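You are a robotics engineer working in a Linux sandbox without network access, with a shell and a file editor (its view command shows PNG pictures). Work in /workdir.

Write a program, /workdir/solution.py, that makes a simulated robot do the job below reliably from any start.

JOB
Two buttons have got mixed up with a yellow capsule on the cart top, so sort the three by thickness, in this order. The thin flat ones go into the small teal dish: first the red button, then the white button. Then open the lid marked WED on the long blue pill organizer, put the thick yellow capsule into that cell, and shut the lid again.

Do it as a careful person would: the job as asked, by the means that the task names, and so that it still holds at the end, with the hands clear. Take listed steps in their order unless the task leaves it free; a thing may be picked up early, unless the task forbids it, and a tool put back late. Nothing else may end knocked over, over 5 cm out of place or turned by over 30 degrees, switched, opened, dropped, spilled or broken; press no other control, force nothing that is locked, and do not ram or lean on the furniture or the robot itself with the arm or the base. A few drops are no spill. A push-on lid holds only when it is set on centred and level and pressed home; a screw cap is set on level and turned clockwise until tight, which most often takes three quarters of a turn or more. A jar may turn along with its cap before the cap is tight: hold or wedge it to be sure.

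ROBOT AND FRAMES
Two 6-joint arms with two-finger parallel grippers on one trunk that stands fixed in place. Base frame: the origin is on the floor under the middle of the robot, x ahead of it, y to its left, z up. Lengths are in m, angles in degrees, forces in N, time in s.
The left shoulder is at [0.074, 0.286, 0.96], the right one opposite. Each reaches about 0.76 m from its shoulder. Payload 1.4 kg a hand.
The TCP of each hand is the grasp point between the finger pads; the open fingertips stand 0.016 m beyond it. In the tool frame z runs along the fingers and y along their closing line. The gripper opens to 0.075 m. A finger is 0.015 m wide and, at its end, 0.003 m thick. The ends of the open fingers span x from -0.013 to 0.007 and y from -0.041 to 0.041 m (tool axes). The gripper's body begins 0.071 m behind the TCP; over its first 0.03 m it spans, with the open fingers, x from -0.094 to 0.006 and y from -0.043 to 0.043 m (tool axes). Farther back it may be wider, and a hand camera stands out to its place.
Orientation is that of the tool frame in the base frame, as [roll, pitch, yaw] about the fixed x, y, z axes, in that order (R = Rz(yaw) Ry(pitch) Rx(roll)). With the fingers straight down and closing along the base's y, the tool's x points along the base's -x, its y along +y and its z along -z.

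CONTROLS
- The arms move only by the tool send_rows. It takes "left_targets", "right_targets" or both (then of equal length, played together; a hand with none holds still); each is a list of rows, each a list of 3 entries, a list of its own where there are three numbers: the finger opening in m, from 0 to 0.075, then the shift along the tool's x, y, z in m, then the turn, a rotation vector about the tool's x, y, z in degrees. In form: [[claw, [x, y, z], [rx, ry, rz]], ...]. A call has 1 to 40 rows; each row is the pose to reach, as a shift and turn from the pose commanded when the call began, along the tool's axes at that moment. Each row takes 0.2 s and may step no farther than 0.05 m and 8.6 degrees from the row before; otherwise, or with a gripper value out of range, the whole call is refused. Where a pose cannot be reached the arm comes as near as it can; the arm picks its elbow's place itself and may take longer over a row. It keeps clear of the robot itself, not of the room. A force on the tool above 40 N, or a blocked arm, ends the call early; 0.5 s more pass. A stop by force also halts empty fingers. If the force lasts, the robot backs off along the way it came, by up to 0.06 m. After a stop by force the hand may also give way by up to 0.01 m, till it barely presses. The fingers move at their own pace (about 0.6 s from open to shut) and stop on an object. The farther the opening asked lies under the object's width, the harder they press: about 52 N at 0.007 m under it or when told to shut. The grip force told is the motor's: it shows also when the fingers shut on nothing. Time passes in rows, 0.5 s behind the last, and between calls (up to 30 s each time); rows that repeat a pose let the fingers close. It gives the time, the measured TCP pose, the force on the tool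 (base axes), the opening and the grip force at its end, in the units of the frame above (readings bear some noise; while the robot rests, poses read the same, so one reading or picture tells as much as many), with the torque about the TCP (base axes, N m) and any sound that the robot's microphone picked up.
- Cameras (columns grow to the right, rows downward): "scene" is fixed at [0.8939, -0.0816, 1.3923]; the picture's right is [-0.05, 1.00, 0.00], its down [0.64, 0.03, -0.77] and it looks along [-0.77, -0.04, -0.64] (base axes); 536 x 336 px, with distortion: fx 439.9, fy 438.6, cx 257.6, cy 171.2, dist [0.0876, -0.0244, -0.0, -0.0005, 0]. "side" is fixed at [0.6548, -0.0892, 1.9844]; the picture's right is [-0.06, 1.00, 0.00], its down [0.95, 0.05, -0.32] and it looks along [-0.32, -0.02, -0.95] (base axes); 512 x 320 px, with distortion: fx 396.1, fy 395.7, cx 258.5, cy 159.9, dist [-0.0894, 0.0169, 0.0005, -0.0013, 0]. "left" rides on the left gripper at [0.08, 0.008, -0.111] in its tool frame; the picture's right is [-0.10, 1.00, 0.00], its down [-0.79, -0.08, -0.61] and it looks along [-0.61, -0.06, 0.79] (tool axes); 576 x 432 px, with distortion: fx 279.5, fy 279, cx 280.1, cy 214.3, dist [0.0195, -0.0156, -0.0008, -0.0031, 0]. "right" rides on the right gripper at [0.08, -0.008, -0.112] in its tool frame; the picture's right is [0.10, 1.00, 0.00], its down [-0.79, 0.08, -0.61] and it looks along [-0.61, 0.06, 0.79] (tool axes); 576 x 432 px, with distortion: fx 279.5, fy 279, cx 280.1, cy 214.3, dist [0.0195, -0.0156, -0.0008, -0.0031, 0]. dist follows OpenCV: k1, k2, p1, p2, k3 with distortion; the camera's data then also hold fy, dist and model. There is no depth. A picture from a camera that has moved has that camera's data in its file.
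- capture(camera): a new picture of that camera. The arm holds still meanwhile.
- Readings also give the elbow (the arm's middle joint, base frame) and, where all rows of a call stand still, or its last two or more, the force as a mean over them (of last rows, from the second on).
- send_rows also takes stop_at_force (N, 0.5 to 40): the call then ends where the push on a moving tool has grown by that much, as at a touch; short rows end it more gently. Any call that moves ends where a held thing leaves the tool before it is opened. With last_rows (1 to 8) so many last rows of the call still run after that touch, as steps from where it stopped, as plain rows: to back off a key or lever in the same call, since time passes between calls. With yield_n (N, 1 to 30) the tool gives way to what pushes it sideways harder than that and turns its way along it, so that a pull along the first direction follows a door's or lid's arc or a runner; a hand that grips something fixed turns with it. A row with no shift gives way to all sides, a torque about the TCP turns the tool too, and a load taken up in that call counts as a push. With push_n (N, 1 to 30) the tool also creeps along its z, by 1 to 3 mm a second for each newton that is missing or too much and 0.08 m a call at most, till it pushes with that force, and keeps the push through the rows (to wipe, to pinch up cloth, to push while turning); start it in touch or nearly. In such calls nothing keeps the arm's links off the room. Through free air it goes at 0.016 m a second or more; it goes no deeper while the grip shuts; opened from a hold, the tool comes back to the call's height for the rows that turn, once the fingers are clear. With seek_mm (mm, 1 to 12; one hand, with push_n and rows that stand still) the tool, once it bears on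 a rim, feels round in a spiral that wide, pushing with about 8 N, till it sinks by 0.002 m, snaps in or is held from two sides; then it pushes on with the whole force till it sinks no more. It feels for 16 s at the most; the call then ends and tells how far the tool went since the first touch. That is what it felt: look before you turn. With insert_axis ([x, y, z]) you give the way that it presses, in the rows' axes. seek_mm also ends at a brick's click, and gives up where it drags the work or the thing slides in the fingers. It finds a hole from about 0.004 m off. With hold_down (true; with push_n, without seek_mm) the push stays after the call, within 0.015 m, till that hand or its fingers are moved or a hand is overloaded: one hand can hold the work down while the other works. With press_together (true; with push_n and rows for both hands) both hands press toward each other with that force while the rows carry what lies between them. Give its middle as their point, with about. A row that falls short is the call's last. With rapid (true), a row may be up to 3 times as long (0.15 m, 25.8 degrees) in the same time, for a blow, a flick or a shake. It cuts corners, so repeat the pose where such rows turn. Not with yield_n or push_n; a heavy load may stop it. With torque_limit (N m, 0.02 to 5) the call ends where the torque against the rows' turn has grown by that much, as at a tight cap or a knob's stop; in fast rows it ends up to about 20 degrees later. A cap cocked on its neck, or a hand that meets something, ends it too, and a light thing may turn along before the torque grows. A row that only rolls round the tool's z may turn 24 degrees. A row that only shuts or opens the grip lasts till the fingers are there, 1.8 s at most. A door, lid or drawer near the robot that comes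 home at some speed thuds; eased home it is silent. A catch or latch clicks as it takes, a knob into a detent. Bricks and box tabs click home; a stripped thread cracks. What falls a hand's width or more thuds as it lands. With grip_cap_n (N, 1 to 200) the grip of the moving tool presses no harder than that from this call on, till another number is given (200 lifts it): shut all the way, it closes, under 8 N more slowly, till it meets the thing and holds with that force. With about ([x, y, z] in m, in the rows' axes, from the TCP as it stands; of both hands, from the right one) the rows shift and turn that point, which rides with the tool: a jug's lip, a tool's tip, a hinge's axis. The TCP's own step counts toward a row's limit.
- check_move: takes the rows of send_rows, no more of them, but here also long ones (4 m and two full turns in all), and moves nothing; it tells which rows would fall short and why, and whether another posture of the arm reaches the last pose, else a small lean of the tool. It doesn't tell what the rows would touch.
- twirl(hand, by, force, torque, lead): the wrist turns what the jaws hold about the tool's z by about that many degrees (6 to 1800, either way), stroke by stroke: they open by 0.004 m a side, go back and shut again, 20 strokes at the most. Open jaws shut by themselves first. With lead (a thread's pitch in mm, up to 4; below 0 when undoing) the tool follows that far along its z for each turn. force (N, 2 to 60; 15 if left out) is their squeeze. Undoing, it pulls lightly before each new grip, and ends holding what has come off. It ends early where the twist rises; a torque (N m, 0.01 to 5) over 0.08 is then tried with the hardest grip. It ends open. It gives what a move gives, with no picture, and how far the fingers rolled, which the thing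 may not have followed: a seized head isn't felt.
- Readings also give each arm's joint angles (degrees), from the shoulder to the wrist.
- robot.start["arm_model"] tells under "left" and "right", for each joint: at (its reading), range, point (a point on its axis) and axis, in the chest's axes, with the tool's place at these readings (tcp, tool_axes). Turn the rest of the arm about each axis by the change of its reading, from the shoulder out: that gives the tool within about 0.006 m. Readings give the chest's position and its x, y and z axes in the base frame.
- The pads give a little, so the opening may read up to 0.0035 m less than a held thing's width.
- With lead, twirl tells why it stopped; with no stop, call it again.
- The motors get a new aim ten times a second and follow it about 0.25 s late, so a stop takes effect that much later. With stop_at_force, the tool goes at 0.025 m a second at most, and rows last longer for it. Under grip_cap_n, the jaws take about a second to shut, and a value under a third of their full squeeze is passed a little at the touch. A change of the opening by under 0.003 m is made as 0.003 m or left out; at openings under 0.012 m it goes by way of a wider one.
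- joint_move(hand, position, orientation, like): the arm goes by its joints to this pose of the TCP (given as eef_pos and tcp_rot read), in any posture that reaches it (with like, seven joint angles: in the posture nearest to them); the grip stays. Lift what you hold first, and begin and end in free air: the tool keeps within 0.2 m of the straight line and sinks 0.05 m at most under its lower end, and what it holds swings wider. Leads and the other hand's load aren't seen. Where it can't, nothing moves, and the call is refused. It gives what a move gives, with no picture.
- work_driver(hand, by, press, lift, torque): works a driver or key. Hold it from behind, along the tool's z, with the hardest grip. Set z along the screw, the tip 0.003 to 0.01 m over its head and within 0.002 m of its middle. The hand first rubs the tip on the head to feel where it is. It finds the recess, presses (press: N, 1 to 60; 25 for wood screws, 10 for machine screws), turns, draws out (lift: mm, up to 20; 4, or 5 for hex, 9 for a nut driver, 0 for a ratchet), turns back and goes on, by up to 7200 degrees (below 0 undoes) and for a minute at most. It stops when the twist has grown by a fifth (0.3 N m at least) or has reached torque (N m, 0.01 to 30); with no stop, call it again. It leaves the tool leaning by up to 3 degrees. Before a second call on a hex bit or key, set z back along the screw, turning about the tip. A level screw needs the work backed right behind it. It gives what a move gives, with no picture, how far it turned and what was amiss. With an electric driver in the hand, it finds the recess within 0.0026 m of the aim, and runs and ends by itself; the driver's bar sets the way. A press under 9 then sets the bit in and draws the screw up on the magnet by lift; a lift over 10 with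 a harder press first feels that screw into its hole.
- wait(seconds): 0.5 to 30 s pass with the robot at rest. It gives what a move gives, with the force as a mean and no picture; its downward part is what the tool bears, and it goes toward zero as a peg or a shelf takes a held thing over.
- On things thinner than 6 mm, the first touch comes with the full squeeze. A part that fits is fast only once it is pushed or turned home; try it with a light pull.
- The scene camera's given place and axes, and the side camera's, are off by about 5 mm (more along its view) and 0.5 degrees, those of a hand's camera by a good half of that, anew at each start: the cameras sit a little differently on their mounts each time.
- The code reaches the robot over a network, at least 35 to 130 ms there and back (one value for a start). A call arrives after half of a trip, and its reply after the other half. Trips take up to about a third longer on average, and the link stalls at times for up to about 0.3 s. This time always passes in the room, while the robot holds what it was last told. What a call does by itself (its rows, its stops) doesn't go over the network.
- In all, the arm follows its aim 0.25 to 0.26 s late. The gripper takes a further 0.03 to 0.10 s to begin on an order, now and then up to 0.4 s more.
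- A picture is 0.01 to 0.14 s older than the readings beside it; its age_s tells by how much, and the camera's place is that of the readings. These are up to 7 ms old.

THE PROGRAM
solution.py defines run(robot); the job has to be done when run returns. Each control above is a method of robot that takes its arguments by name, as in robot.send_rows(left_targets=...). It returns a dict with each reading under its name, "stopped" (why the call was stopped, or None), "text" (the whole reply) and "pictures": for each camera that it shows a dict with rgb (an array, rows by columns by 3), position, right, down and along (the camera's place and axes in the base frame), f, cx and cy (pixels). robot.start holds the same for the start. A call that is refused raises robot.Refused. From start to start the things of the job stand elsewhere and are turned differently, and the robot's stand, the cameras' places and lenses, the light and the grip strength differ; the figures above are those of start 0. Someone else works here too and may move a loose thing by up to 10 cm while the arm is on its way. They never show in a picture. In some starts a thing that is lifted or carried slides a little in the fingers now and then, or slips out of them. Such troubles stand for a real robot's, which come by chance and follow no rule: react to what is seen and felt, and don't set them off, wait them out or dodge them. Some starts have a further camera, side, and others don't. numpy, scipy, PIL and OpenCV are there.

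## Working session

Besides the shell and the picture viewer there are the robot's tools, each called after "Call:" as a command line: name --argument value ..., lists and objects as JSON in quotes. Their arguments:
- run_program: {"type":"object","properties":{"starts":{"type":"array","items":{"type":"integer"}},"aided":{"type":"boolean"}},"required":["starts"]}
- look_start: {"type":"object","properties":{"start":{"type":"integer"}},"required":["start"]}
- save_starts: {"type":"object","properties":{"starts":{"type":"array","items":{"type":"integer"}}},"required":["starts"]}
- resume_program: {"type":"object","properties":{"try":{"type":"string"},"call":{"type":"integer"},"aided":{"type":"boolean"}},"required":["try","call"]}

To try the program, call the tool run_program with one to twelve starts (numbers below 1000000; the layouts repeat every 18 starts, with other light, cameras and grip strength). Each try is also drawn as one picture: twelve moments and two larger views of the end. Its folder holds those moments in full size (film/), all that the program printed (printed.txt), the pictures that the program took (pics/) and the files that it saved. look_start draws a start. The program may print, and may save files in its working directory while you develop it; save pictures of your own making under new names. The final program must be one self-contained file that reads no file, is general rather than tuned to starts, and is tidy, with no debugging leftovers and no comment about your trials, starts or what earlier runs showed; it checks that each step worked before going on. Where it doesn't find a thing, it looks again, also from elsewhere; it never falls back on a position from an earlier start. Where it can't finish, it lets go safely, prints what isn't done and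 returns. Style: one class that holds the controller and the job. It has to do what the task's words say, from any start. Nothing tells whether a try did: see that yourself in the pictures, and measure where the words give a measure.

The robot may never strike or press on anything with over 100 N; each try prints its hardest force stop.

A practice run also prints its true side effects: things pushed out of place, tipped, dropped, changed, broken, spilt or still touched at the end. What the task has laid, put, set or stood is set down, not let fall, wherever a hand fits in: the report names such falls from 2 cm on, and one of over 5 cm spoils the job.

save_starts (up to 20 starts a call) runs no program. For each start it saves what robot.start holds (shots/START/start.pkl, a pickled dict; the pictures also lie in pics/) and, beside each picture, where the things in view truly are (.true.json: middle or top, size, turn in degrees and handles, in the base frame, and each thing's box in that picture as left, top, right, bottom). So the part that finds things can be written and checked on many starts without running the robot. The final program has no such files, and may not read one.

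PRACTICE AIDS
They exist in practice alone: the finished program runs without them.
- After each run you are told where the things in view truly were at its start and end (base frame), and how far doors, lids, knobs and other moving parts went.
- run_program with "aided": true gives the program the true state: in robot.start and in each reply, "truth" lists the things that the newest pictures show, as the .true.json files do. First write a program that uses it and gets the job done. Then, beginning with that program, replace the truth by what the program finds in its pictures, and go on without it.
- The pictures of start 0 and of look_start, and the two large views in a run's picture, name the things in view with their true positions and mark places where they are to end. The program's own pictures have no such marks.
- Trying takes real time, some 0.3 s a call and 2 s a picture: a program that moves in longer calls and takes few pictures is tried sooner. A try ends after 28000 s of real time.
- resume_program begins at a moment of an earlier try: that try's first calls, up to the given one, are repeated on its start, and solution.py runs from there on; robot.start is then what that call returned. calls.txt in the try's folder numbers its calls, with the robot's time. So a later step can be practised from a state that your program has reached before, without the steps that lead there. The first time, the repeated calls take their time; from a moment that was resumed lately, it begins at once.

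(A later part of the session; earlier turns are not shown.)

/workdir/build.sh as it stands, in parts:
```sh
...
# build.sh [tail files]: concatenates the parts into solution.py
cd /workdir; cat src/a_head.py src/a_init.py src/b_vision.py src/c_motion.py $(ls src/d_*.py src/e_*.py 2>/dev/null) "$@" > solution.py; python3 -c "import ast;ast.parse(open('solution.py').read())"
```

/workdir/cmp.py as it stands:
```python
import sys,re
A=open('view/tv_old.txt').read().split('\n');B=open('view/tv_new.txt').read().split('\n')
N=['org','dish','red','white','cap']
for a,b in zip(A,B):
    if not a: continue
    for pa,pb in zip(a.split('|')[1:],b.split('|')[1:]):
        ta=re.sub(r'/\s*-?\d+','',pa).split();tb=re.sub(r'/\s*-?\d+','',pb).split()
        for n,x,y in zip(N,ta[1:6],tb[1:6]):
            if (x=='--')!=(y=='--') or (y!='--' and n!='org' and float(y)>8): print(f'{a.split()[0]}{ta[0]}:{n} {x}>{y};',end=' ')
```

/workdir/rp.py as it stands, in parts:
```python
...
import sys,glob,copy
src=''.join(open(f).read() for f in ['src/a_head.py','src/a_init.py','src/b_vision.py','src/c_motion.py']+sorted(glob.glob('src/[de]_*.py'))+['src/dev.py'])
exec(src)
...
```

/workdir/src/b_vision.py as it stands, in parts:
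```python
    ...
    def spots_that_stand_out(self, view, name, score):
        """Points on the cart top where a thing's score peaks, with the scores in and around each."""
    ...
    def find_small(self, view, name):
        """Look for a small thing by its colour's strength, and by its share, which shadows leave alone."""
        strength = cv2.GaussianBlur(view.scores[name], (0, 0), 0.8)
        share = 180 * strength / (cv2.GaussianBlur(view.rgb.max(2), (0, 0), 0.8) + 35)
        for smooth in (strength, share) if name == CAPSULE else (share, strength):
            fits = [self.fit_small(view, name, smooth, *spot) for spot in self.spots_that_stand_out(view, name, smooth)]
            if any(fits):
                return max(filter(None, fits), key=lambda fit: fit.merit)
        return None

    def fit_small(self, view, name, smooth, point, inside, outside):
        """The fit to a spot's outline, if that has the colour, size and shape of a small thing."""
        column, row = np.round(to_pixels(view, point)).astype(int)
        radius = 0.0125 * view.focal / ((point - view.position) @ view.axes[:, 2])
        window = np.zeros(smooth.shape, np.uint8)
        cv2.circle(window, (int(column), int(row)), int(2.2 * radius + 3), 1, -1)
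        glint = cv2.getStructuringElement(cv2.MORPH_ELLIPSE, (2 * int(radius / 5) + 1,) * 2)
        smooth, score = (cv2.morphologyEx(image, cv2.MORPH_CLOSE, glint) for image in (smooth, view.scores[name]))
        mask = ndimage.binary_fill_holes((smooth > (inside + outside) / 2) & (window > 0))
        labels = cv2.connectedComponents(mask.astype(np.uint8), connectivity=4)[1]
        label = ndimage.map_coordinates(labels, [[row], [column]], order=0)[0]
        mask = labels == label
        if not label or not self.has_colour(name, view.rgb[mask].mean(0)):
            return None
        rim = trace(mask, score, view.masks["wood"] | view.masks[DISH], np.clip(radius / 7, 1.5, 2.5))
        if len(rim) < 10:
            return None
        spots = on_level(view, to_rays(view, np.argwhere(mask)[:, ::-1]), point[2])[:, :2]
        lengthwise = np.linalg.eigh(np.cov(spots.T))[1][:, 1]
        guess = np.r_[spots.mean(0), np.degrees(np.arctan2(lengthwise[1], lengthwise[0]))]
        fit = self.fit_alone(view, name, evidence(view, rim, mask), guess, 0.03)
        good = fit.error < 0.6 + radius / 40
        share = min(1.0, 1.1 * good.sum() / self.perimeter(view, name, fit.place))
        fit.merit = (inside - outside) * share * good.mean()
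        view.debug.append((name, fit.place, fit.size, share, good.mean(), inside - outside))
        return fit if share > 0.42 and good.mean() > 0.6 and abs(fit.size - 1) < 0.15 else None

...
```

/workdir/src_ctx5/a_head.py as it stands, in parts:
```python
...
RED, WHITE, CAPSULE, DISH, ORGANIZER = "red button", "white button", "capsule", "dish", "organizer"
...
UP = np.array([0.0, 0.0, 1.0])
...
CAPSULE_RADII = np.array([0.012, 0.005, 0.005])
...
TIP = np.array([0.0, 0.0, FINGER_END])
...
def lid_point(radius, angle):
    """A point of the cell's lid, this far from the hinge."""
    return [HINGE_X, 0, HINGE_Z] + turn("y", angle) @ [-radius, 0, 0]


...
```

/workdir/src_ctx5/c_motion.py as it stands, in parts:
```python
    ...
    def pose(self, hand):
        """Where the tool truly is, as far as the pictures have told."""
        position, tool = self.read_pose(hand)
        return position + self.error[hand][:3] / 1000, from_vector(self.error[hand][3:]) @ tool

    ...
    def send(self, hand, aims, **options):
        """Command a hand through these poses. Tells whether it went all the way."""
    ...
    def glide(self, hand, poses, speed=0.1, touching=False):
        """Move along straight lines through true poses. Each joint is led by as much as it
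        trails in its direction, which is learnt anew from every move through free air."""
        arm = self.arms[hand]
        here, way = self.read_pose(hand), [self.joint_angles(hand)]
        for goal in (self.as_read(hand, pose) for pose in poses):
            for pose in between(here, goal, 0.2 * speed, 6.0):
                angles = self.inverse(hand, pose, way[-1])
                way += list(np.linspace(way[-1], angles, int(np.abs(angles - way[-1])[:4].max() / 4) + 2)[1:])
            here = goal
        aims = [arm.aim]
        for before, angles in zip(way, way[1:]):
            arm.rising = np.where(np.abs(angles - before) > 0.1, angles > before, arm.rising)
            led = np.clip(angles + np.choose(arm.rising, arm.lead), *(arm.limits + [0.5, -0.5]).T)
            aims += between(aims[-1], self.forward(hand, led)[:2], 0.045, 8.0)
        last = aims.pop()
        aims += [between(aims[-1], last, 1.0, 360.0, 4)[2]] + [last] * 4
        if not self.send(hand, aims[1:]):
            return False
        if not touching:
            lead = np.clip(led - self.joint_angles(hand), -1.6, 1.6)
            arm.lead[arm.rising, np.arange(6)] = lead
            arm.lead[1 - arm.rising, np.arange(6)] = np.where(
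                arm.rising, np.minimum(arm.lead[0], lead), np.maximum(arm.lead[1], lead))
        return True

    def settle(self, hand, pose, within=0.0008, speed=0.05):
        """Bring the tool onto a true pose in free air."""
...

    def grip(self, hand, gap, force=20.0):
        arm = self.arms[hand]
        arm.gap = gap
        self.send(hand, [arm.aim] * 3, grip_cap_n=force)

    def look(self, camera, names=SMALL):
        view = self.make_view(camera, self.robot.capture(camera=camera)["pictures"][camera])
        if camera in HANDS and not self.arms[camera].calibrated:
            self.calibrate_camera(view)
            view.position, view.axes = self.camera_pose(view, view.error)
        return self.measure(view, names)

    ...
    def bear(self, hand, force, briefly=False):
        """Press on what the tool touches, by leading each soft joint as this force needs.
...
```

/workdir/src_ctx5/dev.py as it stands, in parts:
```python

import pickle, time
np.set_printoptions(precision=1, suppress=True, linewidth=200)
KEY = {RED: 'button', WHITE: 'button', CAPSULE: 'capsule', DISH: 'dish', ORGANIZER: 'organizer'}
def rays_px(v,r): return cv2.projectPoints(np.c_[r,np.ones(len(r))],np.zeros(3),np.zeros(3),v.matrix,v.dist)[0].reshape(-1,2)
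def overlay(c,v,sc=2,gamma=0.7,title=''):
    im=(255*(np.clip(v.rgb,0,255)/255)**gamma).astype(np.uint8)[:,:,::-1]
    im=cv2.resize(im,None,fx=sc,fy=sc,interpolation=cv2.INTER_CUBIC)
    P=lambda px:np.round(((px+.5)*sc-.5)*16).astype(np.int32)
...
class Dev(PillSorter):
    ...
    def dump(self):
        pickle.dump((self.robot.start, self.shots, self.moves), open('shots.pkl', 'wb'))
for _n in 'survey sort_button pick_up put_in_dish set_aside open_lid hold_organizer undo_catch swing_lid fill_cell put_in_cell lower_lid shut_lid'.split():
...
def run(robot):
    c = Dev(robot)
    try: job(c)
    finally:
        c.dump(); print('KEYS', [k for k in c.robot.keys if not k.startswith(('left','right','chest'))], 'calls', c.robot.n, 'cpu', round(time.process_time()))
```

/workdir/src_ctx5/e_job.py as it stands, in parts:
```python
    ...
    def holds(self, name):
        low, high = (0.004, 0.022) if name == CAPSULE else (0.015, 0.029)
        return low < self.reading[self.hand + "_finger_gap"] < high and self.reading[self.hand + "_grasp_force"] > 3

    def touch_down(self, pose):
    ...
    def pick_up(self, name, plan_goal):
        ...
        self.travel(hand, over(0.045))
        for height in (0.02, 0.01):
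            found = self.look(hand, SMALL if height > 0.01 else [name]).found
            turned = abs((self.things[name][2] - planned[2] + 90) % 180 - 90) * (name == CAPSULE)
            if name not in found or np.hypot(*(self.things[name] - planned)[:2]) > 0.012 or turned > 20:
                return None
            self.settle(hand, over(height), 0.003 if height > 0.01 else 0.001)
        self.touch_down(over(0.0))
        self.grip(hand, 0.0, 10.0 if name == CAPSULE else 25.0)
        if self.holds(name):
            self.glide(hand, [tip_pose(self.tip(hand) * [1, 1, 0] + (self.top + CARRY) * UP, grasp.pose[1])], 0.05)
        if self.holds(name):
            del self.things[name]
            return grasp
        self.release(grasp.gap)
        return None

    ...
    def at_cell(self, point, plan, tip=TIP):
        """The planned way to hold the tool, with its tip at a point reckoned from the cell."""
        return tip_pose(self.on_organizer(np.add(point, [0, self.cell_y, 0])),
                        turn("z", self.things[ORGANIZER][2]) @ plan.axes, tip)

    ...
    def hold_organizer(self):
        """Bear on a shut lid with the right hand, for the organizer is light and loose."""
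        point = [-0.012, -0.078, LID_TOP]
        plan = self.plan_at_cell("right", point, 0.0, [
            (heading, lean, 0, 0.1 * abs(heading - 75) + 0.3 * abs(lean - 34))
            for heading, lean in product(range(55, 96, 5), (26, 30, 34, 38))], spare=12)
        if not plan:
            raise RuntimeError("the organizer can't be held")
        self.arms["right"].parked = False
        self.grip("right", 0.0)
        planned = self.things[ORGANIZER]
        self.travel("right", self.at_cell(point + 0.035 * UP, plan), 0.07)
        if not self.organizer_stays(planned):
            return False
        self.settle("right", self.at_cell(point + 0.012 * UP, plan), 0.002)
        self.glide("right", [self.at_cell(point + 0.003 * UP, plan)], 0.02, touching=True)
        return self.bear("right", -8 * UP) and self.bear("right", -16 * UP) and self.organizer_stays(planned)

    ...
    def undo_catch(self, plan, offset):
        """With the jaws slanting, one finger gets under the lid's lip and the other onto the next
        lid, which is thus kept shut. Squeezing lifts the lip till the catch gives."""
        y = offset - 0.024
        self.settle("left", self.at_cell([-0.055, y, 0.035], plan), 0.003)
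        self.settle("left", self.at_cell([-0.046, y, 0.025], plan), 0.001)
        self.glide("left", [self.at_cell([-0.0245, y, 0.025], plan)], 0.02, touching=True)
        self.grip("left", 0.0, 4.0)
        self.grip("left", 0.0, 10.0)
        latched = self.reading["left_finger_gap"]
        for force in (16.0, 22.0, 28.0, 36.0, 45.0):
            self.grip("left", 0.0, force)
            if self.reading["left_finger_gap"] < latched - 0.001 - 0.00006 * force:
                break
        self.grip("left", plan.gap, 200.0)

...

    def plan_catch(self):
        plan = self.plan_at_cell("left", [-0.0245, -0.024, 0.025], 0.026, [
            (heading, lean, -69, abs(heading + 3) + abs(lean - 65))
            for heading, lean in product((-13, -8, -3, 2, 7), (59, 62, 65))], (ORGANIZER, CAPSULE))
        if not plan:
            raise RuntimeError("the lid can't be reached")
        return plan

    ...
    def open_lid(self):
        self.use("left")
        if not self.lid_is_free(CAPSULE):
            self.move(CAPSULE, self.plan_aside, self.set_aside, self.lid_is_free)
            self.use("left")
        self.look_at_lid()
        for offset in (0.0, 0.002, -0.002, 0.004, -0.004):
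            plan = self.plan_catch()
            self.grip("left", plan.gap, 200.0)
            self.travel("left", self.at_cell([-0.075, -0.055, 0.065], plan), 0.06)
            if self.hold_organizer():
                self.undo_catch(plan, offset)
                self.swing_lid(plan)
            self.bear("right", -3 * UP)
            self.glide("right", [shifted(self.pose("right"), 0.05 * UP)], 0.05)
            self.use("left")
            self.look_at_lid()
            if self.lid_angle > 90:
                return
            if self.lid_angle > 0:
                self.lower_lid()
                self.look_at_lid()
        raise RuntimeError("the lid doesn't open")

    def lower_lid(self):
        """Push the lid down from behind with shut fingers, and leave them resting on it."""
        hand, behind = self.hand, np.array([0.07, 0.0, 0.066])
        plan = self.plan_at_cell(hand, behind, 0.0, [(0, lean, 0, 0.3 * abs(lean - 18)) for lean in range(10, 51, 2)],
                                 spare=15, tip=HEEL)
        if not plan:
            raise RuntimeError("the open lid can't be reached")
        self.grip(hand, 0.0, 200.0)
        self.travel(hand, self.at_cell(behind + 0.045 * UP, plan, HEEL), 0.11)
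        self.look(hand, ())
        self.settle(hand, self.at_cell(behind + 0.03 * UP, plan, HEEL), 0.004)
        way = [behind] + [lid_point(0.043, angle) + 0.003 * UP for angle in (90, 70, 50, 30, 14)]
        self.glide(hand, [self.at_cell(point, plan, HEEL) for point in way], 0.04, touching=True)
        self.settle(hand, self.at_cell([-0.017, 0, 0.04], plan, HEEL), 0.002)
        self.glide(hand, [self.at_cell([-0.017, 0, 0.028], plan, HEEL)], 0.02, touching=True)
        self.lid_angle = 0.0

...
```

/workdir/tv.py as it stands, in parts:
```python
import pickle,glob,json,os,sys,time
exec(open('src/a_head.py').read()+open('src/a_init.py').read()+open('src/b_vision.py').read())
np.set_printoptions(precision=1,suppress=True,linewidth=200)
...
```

View /workdir/view/a.png

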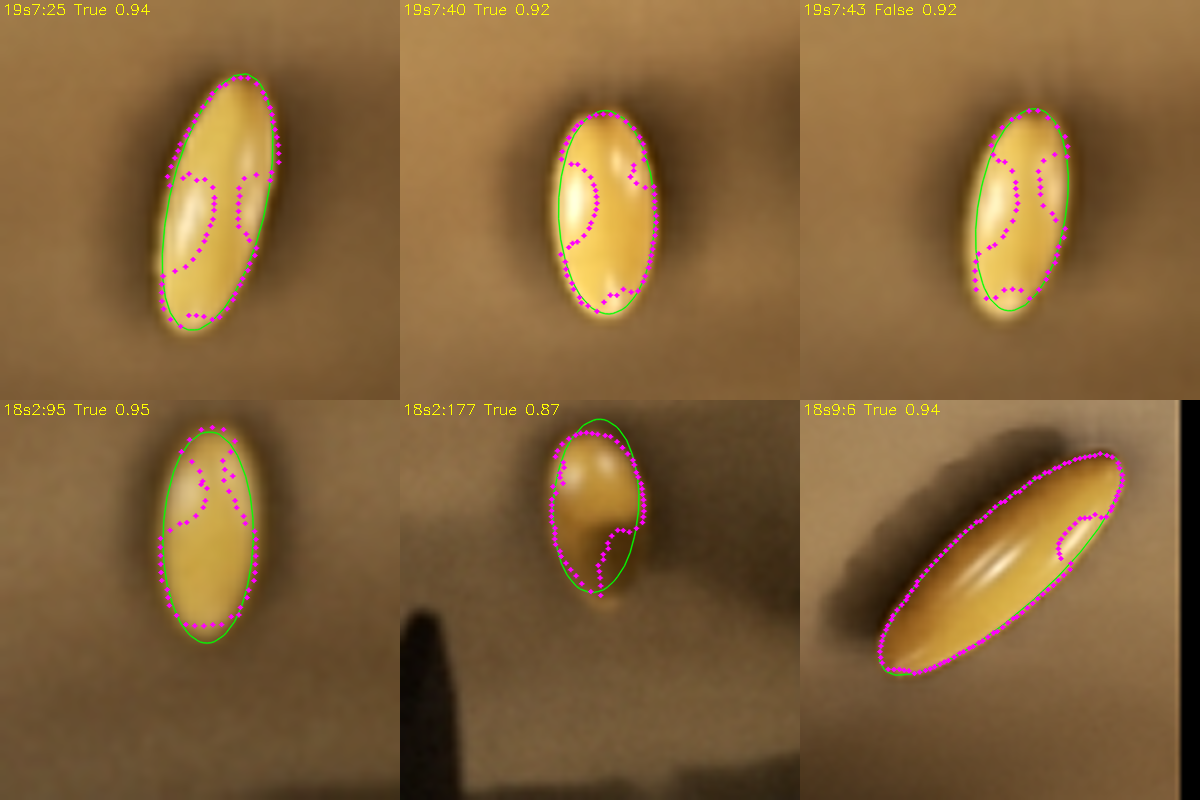

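```bash
cd /workdir && python3 - <<'E'
s=open('src/b_vision.py').read()
old=s[s.index("        window = np.zeros(smooth.shape, np.uint8)\n        cv2.circle(window, (int(column), int(row)), int(2.2"):s.index("        labels = cv2.connectedComponents(mask.astype(np.uint8), connectivity=4)[1]")]
new='''        rows, columns = np.ogrid[:smooth.shape[0], :smooth.shape[1]]
        distance = np.hypot(rows - row, columns - column)
        window, pale = distance < 2.2 * radius + 3, view.rgb.min(2)
        if not (window & (distance > 1.3 * radius)).any():
            return None
        glints = 1.2 * (name != WHITE) * np.maximum(pale - np.percentile(pale[window & (distance > 1.3 * radius)], 92), 0)
        score, smooth = view.scores[name] + glints, smooth + cv2.GaussianBlur(glints, (0, 0), 0.8)
        mask = ndimage.binary_fill_holes((smooth > (inside + outside) / 2) & window)
'''
s=s.replace(old,new)
open('src/b_vision.py','w').write(s)
E
python3 crops.py cap 19s7:22,25,40,43,49,64 18s2:77,95,177 18s9:3,6 | cut -c1-200; python3 crops2.py cap 19s7:25,40,43 18s2:95,177 18s9:6;  python3 tv.py > view/tv_new.txt 2>&1; python3 cmp.py
```

```text
19s7 22 False [[1.0, 0.29, 0.87, 42.08], [1.02, 0.31, 0.87, 24.0], [1.16, 0.06, 0.08, 9.5], [1.19, 0.18, 0.16, 8.72]]
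19s7 25 True [[0.98, 0.99, 1.0, 41.66], [0.98, 0.99, 1.0, 39.61], [1.11, 0.21, 0.23, 19.44], [1.26, 0.27, 0.31, 9.43]]
19s7 40 True [[0.97, 0.93, 1.0, 57.4], [1.23, 0.31, 0.23, 14.45]]
19s7 43 True [[0.98, 0.94, 1.0, 46.02]]
19s7 49 True [[0.98, 0.99, 1.0, 41.81], [0.98, 0.99, 1.0, 40.81], [1.17, 0.23, 0.22, 19.96], [1.24, 0.15, 0.16, 9.92]]
19s7 64 True [[0.96, 0.92, 1.0, 52.6], [1.28, 0.51, 0.36, 15.75], [0.99, 0.42, 0.61, 11.09]]
18s2 77 True [[0.98, 0.38, 0.78, 61.57], [0.93, 0.43, 0.61, 78.87]]
18s2 95 True [[0.96, 0.88, 0.96, 54.28]]
18s2 177 True [[0.87, 0.53, 0.67, 48.24]]
18s9 3 True [[0.97, 0.89, 1.0, 58.72]]
18s9 6 True [[0.95, 0.77, 0.98, 61.5]]
4s:cap -->1.3; 6s:cap -->1.2; 7l:cap -->1.4; 16s:cap -->1.2; 17s:dish 13.6>13.6; 110s:cap 3.8>264.2; 
```

View /workdir/view/a.png

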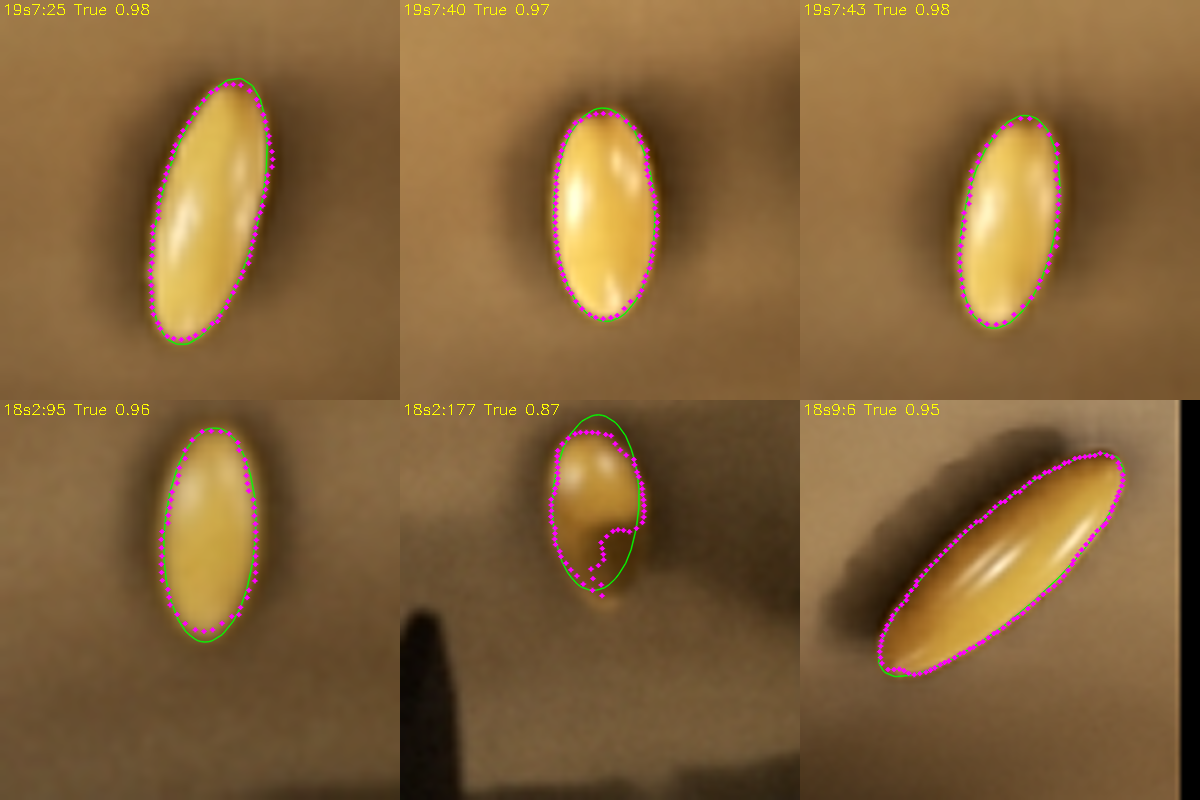

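```bash
cd /workdir && for r in 018_start2 018_start9; do echo $r; awk '/== hold_org/{p=1} /== fill_cell/{p=0} p' runs/$r/printed.txt | cut -c1-230; done
```

```text
018_start2
== hold_organizer #100
   plan right {'gap': 0.0, 'room': 0.044, 'merit': 12.0, 'left_over': 61.357} lean 34 head 74
#101 right grip (0.0,) -> 0.0 42.8 tip [-197.4 -345.3  153.7] 
#102 t=268.6 right tip to [447.9 -12.4  60.6] miss [1.  0.6 1.7] 0.5deg F [-0.5, -0.9, 0.9] 
#103 look left err [-13.4   9.1 -15.8   1.6   1.5  -1.5] A org[-11.5   6.5]
#104 t=270.9 right tip to [446.  -12.4  37.6] miss [-0.4 -0.4 -0.1] 0.1deg F [1.2, 0.2, 1.0] 
#105 t=272.9 right tip to [446.  -12.4  28.6] miss [0.8 1.5 4.2] 0.5deg F [-0.1, -0.6, 3.8] 
#106 bear right [-0. -0. -8.] F [-1.7, -0.9, 8.8] tip [-10.9 -77.8  31.5] org [([0.47, 0.06, 0.812], -90.0, 0)] lid [-0.0] 
#107 bear right [ -0.  -0. -16.] F [-2.0, -1.8, 17.9] tip [-11.  -79.4  30. ] org [([0.47, 0.06, 0.812], -90.0, 0)] lid [-0.0] 
#108 look left err [-13.9   8.8 -15.4   1.7   1.6  -1.5] A org[-11.    5.9]
== undo_catch 0.0 #108
#109 t=281.5 left tip to [403.8  42.3  35. ] miss [ 0.2 -0.6 -1.5] 0.4deg F [-0.7, -2.0, 2.7] 
#110 t=283.4 left tip to [412.8  42.2  25. ] miss [ 3.5 -2.8  4.2] 0.8deg F [-1.8, -0.2, 2.0] 
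#111 t=285.0 left tip to [412.8  42.2  25. ] miss [-1.5  0.6 -1.5] 0.3deg F [0.2, 0.7, 2.1] 
#112 t=286.6 left tip to [412.8  42.2  25. ] miss [-0.3  0.8 -0.9] 0.3deg F [-1.2, 1.2, 0.1] 
#113 t=288.3 left tip to [412.8  42.2  25. ] miss [-0.3  0.3 -1.1] 0.2deg F [-0.5, 0.6, 0.5] 
#114 t=290.9 left tip to [434.3  42.   25. ] miss [-1.3 -0.9  1.9] 0.7deg F [-3.4, 2.2, 1.2] 
#115 left grip (0.0, 4.0) -> 0.0156 3.6 tip [-25.9 -25.   24. ] org [([0.473, 0.06, 0.812], -91.0, 0)] lid [0.1] 
   #116 | stopped in row 3 (left hand): the held thing left the tool; the commanded pose is now the measured one ['stopped in row 3 (left hand): the held thing left the tool; the commanded pose is now the measured one']
#116 left grip (0.0, 10.0) -> 0.0086 6.2 tip [-20.7 -25.8  33.6] org [([0.48, 0.059, 0.815], -93.0, 8)] lid [6.0] 
#117 left grip (0.0, 16.0) -> 0.0079 14.5 tip [-20.3 -25.4  33.8] org [([0.48, 0.059, 0.816], -93.0, 8)] lid [6.0] 
#118 left grip (0.0, 22.0) -> 0.0077 21.6 tip [-20.2 -25.6  34.1] org [([0.48, 0.059, 0.816], -93.0, 8)] lid [6.0] 
#119 left grip (0.0, 28.0) -> 0.0073 27.4 tip [-20.1 -26.2  34.7] org [([0.48, 0.059, 0.816], -93.0, 9)] lid [5.9] 
#120 left grip (0.0, 36.0) -> 0.0068 31.4 tip [-19.2 -25.8  35.9] org [([0.48, 0.059, 0.817], -93.0, 10)] lid [5.4] 
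#121 left grip (0.0, 45.0) -> 0.0037 57.6 tip [-14.4 -28.1  47.6] org [([0.484, 0.058, 0.826], -93.0, 18)] lid [2.9] 
#122 left grip (0.026, 200.0) -> 0.0257 0.0 tip [-20.4 -25.5  33. ] org [([0.48, 0.057, 0.812], -93.0, 0)] lid [8.5] 
== swing_lid #122
#123 t=304.1 left tip to [433.8  56.1  28. ] miss [-1.1 -0.8 -3.9] 2.0deg F [1.1, -1.9, -3.0] 
#124 t=306.9 left tip to [441.6  57.1  59.2] miss [-2.4 -1.9 -4.6] 2.3deg F [-0.8, -0.7, -3.3] 
#125 t=310.6 left tip to [503.9  56.6  86.9] miss [-1.3 -3.2 -4.5] 1.8deg F [-3.1, 1.4, 1.7] 
#126 t=314.3 left tip to [398.8  61.4 101. ] miss [ 0.1 -2.1 -1.7] 2.5deg F [2.4, -1.6, -1.2] 
#127 bear right [-0. -0. -3.] F [-6.1, -2.9, 3.6] tip [ -7.6 -78.6  31.8] org [([0.48, 0.057, 0.812], -93.0, 0)] lid [4.9] 
#128 t=319.1 right tip to [451.3 -12.7  81.8] miss [ -6.7  -3.7 -15.2] 3.2deg F [1.0, -0.9, -2.3] 
#129 t=326.3 right tip to [ 260. -280.  150.] miss [ 3.6 -0.7  9.4] 2.4deg F [2.6, 2.2, 0.9] 
   plan left {'gap': 0.026, 'room': 0.066, 'merit': 12.0, 'left_over': 15.285} lean 10 head 0
#131 t=338.2 left tip to [439.   65.9 120. ] miss [ 5.4 -8.  -3.1] 1.5deg F [-6.3, 3.9, -2.7] 
#132 look left err [-14.3   9.2 -11.1  -0.    0.4  -1. ] A org[-10.6   5.9] dis[-0.5 -1.8] red[ 0.4 -2.9] whi[ 0.9 -4.1] cap[-1.5  1. ]
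   LID 0 org [([0.48, 0.057, 0.812], -93.0, 0)] lid [4.8] 
   plan left {'gap': 0.026, 'room': 0.015, 'merit': 12.0, 'left_over': 32.255} lean 65 head -6
#133 left grip (0.026, 200.0) -> 0.0257 0.1 tip [-24.6  -6.3 121.3] org [([0.48, 0.057, 0.812], -93.0, 0)] lid [4.8] 
#135 t=352.8 left tip to [391.4  12.3  65. ] miss [-3.1  3.6  5.7] 0.6deg F [0.1, 0.4, 2.1] 
== hold_organizer #135
   plan right {'gap': 0.0, 'room': 0.051, 'merit': 12.0, 'left_over': 61.212} lean 34 head 72
#136 right grip (0.0,) -> 0.0 42.7 tip [-185.8 -355.9  159.3] 
#137 t=360.8 right tip to [453.  -14.2  60.6] miss [ -7.1  -2.6 -12. ] 1.9deg F [0.0, -1.0, 0.9] 
#138 look left err [-12.7   9.1 -16.6   1.5   1.2  -1.4] A org[-12.4   6.1]
#139 t=363.1 right tip to [451.4 -14.2  37.6] miss [-2.   0.3 -1.1] 0.5deg F [0.5, -0.4, 2.0] 
#140 t=364.7 right tip to [451.4 -14.2  37.6] miss [-1.3 -0.  -1. ] 0.4deg F [-2.2, -2.2, -0.1] 
#141 t=366.8 right tip to [451.4 -14.2  28.6] miss [-0.3  0.3  4. ] 0.3deg F [0.4, -1.1, 3.1] 
#142 bear right [-0. -0. -8.] F [-1.5, -2.3, 10.2] tip [-16.8 -77.6  31.4] org [([0.48, 0.057, 0.812], -93.0, 0)] lid [4.3] 
#143 bear right [ -0.  -0. -16.] F [-3.7, -3.1, 17.8] tip [-17.3 -78.2  29.9] org [([0.48, 0.057, 0.812], -93.0, 0)] lid [3.9] 
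#144 look left err [-12.9   8.8 -17.1   1.6   0.9  -1.3] A org[-12.3   6.4]
== undo_catch 0.002 #144
#145 t=375.5 left tip to [411.6  44.5  35. ] miss [ 0.6  2.6 -3.5] 1.7deg F [0.0, -1.5, 2.1] 
#146 t=377.1 left tip to [411.6  44.5  35. ] miss [-0.2  2.1 -2.6] 0.7deg F [0.5, -0.4, 1.1] 
#147 t=378.8 left tip to [411.6  44.5  35. ] miss [ 0.  -1.3  6.6] 0.8deg F [1.1, 0.2, -0.8] 
#148 t=380.4 left tip to [411.6  44.5  35. ] miss [-0.6 -0.3  1.3] 0.3deg F [-0.3, -0.5, 1.8] 
#149 t=382.3 left tip to [420.6  44.   25. ] miss [-1.9  2.3 -3.7] 0.6deg F [-1.2, 0.6, 1.6] 
#150 t=383.9 left tip to [420.6  44.   25. ] miss [ 0.7 -0.6  0.2] 0.3deg F [-0.5, 1.0, -2.9] 
#151 t=386.6 left tip to [442.   42.8  25. ] miss [-1.5  0.1 -0.7] 0.2deg F [-1.1, 0.2, 1.1] 
#152 left grip (0.0, 4.0) -> 0.0088 24.8 tip [-25.4 -21.8  25.1] org [([0.482, 0.057, 0.812], -94.0, 0)] lid [6.3] 
#153 left grip (0.0, 10.0) -> 0.0088 24.6 tip [-25.3 -21.7  25.1] org [([0.482, 0.057, 0.812], -94.0, 0)] lid [6.3] 
#154 left grip (0.0, 16.0) -> 0.0088 24.7 tip [-25.2 -21.7  25.1] org [([0.482, 0.057, 0.812], -94.0, 0)] lid [6.2] 
#155 left grip (0.0, 22.0) -> 0.0088 24.7 tip [-25.2 -21.6  25.1] org [([0.482, 0.057, 0.812], -94.0, 0)] lid [6.2] 
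#156 left grip (0.0, 28.0) -> 0.0088 24.7 tip [-25.1 -21.6  25.1] org [([0.483, 0.057, 0.812], -94.0, 0)] lid [6.2] 
#157 left grip (0.0, 36.0) -> 0.0084 40.3 tip [-25.  -21.7  25.2] org [([0.483, 0.058, 0.812], -94.0, 0)] lid [6.0] 
#158 left grip (0.0, 45.0) -> 0.0084 43.8 tip [-25.  -21.7  25.2] org [([0.483, 0.058, 0.812], -94.0, 0)] lid [5.9] 
#159 left grip (0.026, 200.0) -> 0.0264 0.0 tip [-25.3 -21.7  24.6] org [([0.483, 0.058, 0.812], -94.0, 0)] lid [5.9] 
== swing_lid #159
#160 t=400.0 left tip to [442.1  54.9  28. ] miss [-1.2  1.  -4.1] 0.7deg F [1.6, -2.6, -2.0] 
#161 t=402.8 left tip to [450.   55.4  59.2] miss [-1.2 -0.8 -2.5] 0.3deg F [-0.8, 0.0, -3.6] 
#162 t=406.5 left tip to [512.2  52.   86.9] miss [-0.2 -2.3 -1.1] 0.5deg F [-4.1, 1.7, 0.3] 
#163 t=410.1 left tip to [407.4  61.8 101. ] miss [ 2.7 -2.7  1.8] 0.6deg F [3.3, -1.7, -1.8] 
#164 bear right [-0. -0. -3.] F [-3.2, -2.8, 4.4] tip [-13.5 -75.5  31.8] org [([0.484, 0.059, 0.812], -93.0, 0)] lid [106.3] 
#165 t=417.0 right tip to [454.2 -12.2  81.8] miss [-0.4  0.5 -6.3] 0.6deg F [-0.8, 0.2, -2.5] 
#166 t=424.3 right tip to [ 260. -280.  150.] miss [ 4.4 -2.3  8.9] 2.1deg F [2.5, 1.3, 0.9] 
   plan left {'gap': 0.026, 'room': 0.065, 'merit': 12.0, 'left_over': 11.094} lean 10 head 0
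#168 t=436.9 left tip to [447.7  63.4 120. ] miss [ 2.7 -5.1 -7.4] 2.1deg F [-6.8, 3.8, -2.9] 
#169 look left err [-15.7   8.  -11.2   0.1  -0.4  -0.9] A org[-10.5   5.5] dis[-0.7 -1.9] red[ 0.3 -2.3] whi[ 1.2 -3.8] cap[-1.3  1.7]
   LID 108 org [([0.484, 0.059, 0.812], -93.0, 0)] lid [106.3] 
018_start9
== hold_organizer #68
   plan right {'gap': 0.0, 'room': 0.042, 'merit': 12.0, 'left_over': 57.487} lean 34 head 75
#69 right grip (0.0,) -> 0.0 41.1 tip [-165.7 -405.1  153.2] 
#70 t=177.2 right tip to [415.3  45.4  60.6] miss [-0.7  0.6  1. ] 0.3deg F [1.4, 0.8, 1.4] 
#71 look left err [-0.9  8.  -9.3  2.2  0.7  0.1] A org[0.5 2.2]
#72 t=179.4 right tip to [414.3  44.2  37.6] miss [ 0.1  1.5 -0. ] 0.3deg F [-0.4, 0.4, 1.2] 
#73 t=181.4 right tip to [414.3  44.2  28.6] miss [0.2 0.6 3. ] 0.2deg F [3.3, 2.1, 5.2] 
#74 bear right [-0. -0. -8.] F [1.1, 0.2, 9.9] tip [-11.9 -78.7  30.2] org [([0.426, 0.121, 0.812], -90.0, 0)] lid [-0.0] 
#75 bear right [ -0.  -0. -16.] F [-0.9, -0.6, 18.5] tip [-12.  -79.5  28.7] org [([0.426, 0.121, 0.812], -90.0, 0)] lid [-0.0] 
#76 look left err [-1.7  7.3 -9.6  2.3  0.3  0.2] A org[1.4 1.8]
== undo_catch 0.0 #76
#77 t=189.5 left tip to [372.3  99.1  35. ] miss [-0.2  0.1 -0.3] 0.4deg F [-0.9, -1.9, 2.9] 
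#78 t=191.2 left tip to [381.3  99.   25. ] miss [ 2.1 -3.   3.8] 0.6deg F [-1.5, 0.5, 3.3] 
#79 t=192.8 left tip to [381.3  99.   25. ] miss [ 0.7 -0.   0.1] 0.5deg F [0.0, 0.0, 1.9] 
#80 t=195.4 left tip to [402.8  98.9  25. ] miss [-3.1  2.  -4.5] 1.1deg F [-3.3, 1.0, 1.5] 
#81 left grip (0.0, 4.0) -> 0.0158 8.0 tip [-25.7 -23.8  24. ] org [([0.431, 0.12, 0.812], -92.0, 0)] lid [0.1] 
#82 left grip (0.0, 10.0) -> 0.0157 7.3 tip [-25.7 -23.8  24. ] org [([0.431, 0.12, 0.812], -92.0, 0)] lid [0.1] 
#83 left grip (0.0, 16.0) -> 0.0149 12.1 tip [-25.6 -23.8  24.1] org [([0.432, 0.12, 0.812], -92.0, 0)] lid [0.2] 
#84 left grip (0.0, 22.0) -> 0.0101 25.7 tip [-24.4 -23.8  26. ] org [([0.434, 0.12, 0.812], -93.0, 0)] lid [7.8] 
#85 left grip (0.026, 200.0) -> 0.0261 0.0 tip [-25.1 -23.   23.1] org [([0.434, 0.12, 0.812], -93.0, 0)] lid [7.7] 
== swing_lid #85
#86 t=204.1 left tip to [402.2 113.   28. ] miss [-0.8  2.  -0. ] 0.2deg F [0.9, -2.3, -2.2] 
#87 t=206.7 left tip to [410.1 114.   59.2] miss [-0.7  1.9 -2.4] 0.3deg F [-0.5, -0.5, -4.6] 
#88 t=210.3 left tip to [472.3 113.8  86.9] miss [ 0.3  2.1 -1.9] 0.3deg F [-3.4, 0.8, 1.3] 
#89 t=213.8 left tip to [367.2 118.2 101. ] miss [ 0.2  0.4 -0.6] 0.5deg F [3.9, -1.1, -1.9] 
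#90 bear right [-0. -0. -3.] F [1.7, 0.9, 6.0] tip [ -8.6 -77.4  30.9] org [([0.435, 0.121, 0.812], -93.0, 0)] lid [106.0] 
#91 t=220.4 right tip to [418.8  45.4  80.9] miss [ 0.4  0.5 -2.6] 0.5deg F [0.5, 0.2, -2.5] 
#92 t=227.9 right tip to [ 260. -280.  150.] miss [-2.8  0.7 -1.2] 0.3deg F [1.3, 0.8, 0.0] 
   plan left {'gap': 0.026, 'room': 0.066, 'merit': 12.0, 'left_over': 24.73} lean 10 head 0
#94 t=237.3 left tip to [407.4 122.8 120. ] miss [-1.8  1.8 -0.7] 0.4deg F [-4.1, 1.4, -1.0] 
#95 look left err [-3.7  5.8 -4.9  2.4 -0.7  0.3] A org[1.7 2.9] dis[-1.3 -1.5] red[ 1.1 -3.5] whi[ 0.5 -2.8] cap[-0.5 -0.6]
   LID 108 org [([0.435, 0.121, 0.812], -93.0, 0)] lid [106.0] 
```

```bash
cd /workdir && python3 - <<'E'
import re
def sub(f,old,new):
    s=open(f).read(); assert s.count(old)==1,(f,old,s.count(old)); open(f,'w').write(s.replace(old,new))
V,M,J='src/b_vision.py','src/c_motion.py','src/e_job.py'
sub(V,'''        for smooth in (strength, share) if name == CAPSULE else (share, strength):
            fits = [self.fit_small(view, name, smooth, *spot) for spot in self.spots_that_stand_out(view, name, smooth)]
            if any(fits):
                return max(filter(None, fits), key=lambda fit: fit.merit)
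        return None
''','''        fits = [self.fit_small(view, name, smooth, *spot)
                for smooth in (strength, share) for spot in self.spots_that_stand_out(view, name, smooth)]
        return max(filter(None, fits), key=lambda fit: fit.merit, default=None)
''')
sub(V,"fit.merit = (inside - outside) * share * good.mean()","fit.merit = np.sqrt(inside - outside) * share * good.mean()")
sub(V,"return fit if share > 0.42 and good.mean() > 0.6 and abs(fit.size - 1) < 0.15 else None","return fit if share > 0.42 and good.mean() > 0.6 and abs(fit.size - 1) < 0.15 and fit.merit > 1.6 else None")
sub(M,"-1.6, 1.6)","-2.5, 2.5)")
sub(M,'''    def grip(self, hand, gap, force=20.0):
        arm = self.arms[hand]
        arm.gap = gap
        self.send(hand, [arm.aim] * 3, grip_cap_n=force)
''','''    def grip(self, hand, gap, force=200.0, rows=3):
        arm = self.arms[hand]
        arm.gap = gap
        return self.send(hand, [arm.aim] * rows, grip_cap_n=force)
''')
sub(J,'''        low, high = (0.004, 0.022) if name == CAPSULE else (0.015, 0.029)
        return low < self.reading[self.hand + "_finger_gap"] < high and self.reading[self.hand + "_grasp_force"] > 3
''','''        low, high = (0.005, 0.016) if name == CAPSULE else (0.015, 0.029)
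        return low < self.reading[self.hand + "_finger_gap"] < high and self.reading[self.hand + "_grasp_force"] > 1.3

    def squeeze(self, name):
        """Close the fingers on a small thing. The first touch would crush the capsule,
        so the fingers are sent only a little under its width."""
        if name != CAPSULE:
            self.grip(self.hand, 0.0, 25.0)
            return
        for gap in 2 * CAPSULE_RADII[1] - np.array([0.0015, 0.0021, 0.0027]):
            self.grip(self.hand, gap + 0.006)
            self.grip(self.hand, gap, 7.0, rows=8)
            if self.reading[self.hand + "_grasp_force"] > 2:
                return
''')
sub(J,"        self.grip(hand, 0.0, 10.0 if name == CAPSULE else 25.0)\n","        self.squeeze(name)\n")
s=open(J).read()
old=s[s.index('        self.grip("left", 0.0, 4.0)\n'):s.index('    def plan_catch')]
sub(J,old,'''        for gap in (0.0105 - abs(offset) / 2, 0.0075):
            if not self.grip("left", gap, 45.0, rows=5) or self.reading["left_grasp_force"] < 22:
                break
        self.grip("left", 0.04)
        self.glide("left", [self.at_cell([-0.05, y, 0.033], plan), self.at_cell([-0.065, y, 0.045], plan)], 0.04)

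    def swing_lid(self, plan):
        """Raise the lid on the lower finger. A finger that stays behind tells that the catch still holds."""
        finger = TIP + [0, self.arms["left"].gap / 2, 0]
        before, under = (self.at_cell([x, -0.005, 0.016], plan, finger) for x in (-0.046, -0.028))
        arc = [self.at_cell(lid_point(0.052, angle) - [0, 0.004, 0], plan, finger) for angle in range(10, 107, 16)]
        self.settle("left", before, 0.002)
        self.glide("left", [under], 0.03, touching=True)
        self.glide("left", arc[:2], 0.03, touching=True)
        if arc[1][0][2] - self.pose("left")[0][2] < 0.01:
            self.glide("left", arc[2:], 0.04, touching=True)
            self.lid_angle = 104.0
        else:
            self.glide("left", [under, before], 0.03, touching=True)
        self.glide("left", [self.at_cell([-0.065, 0, 0.09], plan, finger)], 0.05)

''')
sub(J,'''                self.undo_catch(plan, offset)
                self.swing_lid(plan)
''','''                self.undo_catch(plan, offset)
                self.bear("right", -14 * UP)
                self.look("left", ())
                self.swing_lid(plan)
''')
s=open(J).read().replace('plan.gap, 200.0)','plan.gap)').replace('self.grip(hand, 0.0, 200.0)','self.grip(hand, 0.0, 20.0)').replace('self.grip("right", 0.0)','self.grip("right", 0.0, 20.0)'); open(J,'w').write(s)
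sub('src/dev.py',"import pickle, time\n","import pickle, time\n_print = print\nLOG = []\ndef print(*a):\n    line = ' '.join(map(str, a)); LOG.append(line)\n    if __name__ == '__main__' and 'sys' in globals() or line.startswith(('Stopped', 'KEYS')): _print(line)\n")
sub('src/dev.py',"        pickle.dump((self.robot.start","        open('log.txt', 'w').write('\\n'.join(LOG) + '\\n')\n        pickle.dump((self.robot.start")
sub('src/dev.py',"print('KEYS', [k for k in c.robot.keys if not k.startswith(('left','right','chest'))], 'calls'","print('KEYS', 'calls'")
E
grep -n "grip(" src/e_job.py; python3 tv.py > view/tv_new.txt 2>&1; python3 cmp.py; ./build.sh src/dev.py exp/all.py
```

```text
18:                self.grip(hand, OPEN)
63:            self.grip(self.hand, 0.0, 25.0)
66:            self.grip(self.hand, gap + 0.006)
67:            self.grip(self.hand, gap, 7.0, rows=8)
98:        self.grip(hand, grasp.gap)
117:        self.grip(self.hand, gap)
206:        self.grip("right", 0.0, 20.0)
227:            if not self.grip("left", gap, 45.0, rows=5) or self.reading["left_grasp_force"] < 22:
229:        self.grip("left", 0.04)
271:            self.grip("left", plan.gap)
296:        self.grip(hand, 0.0, 20.0)
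4s:cap -->1.3; 6s:cap -->1.2; 7l:cap -->1.4; 16s:cap -->1.2; 17s:dish 13.6>13.6; 130l:white 8.1>8.3; 
```

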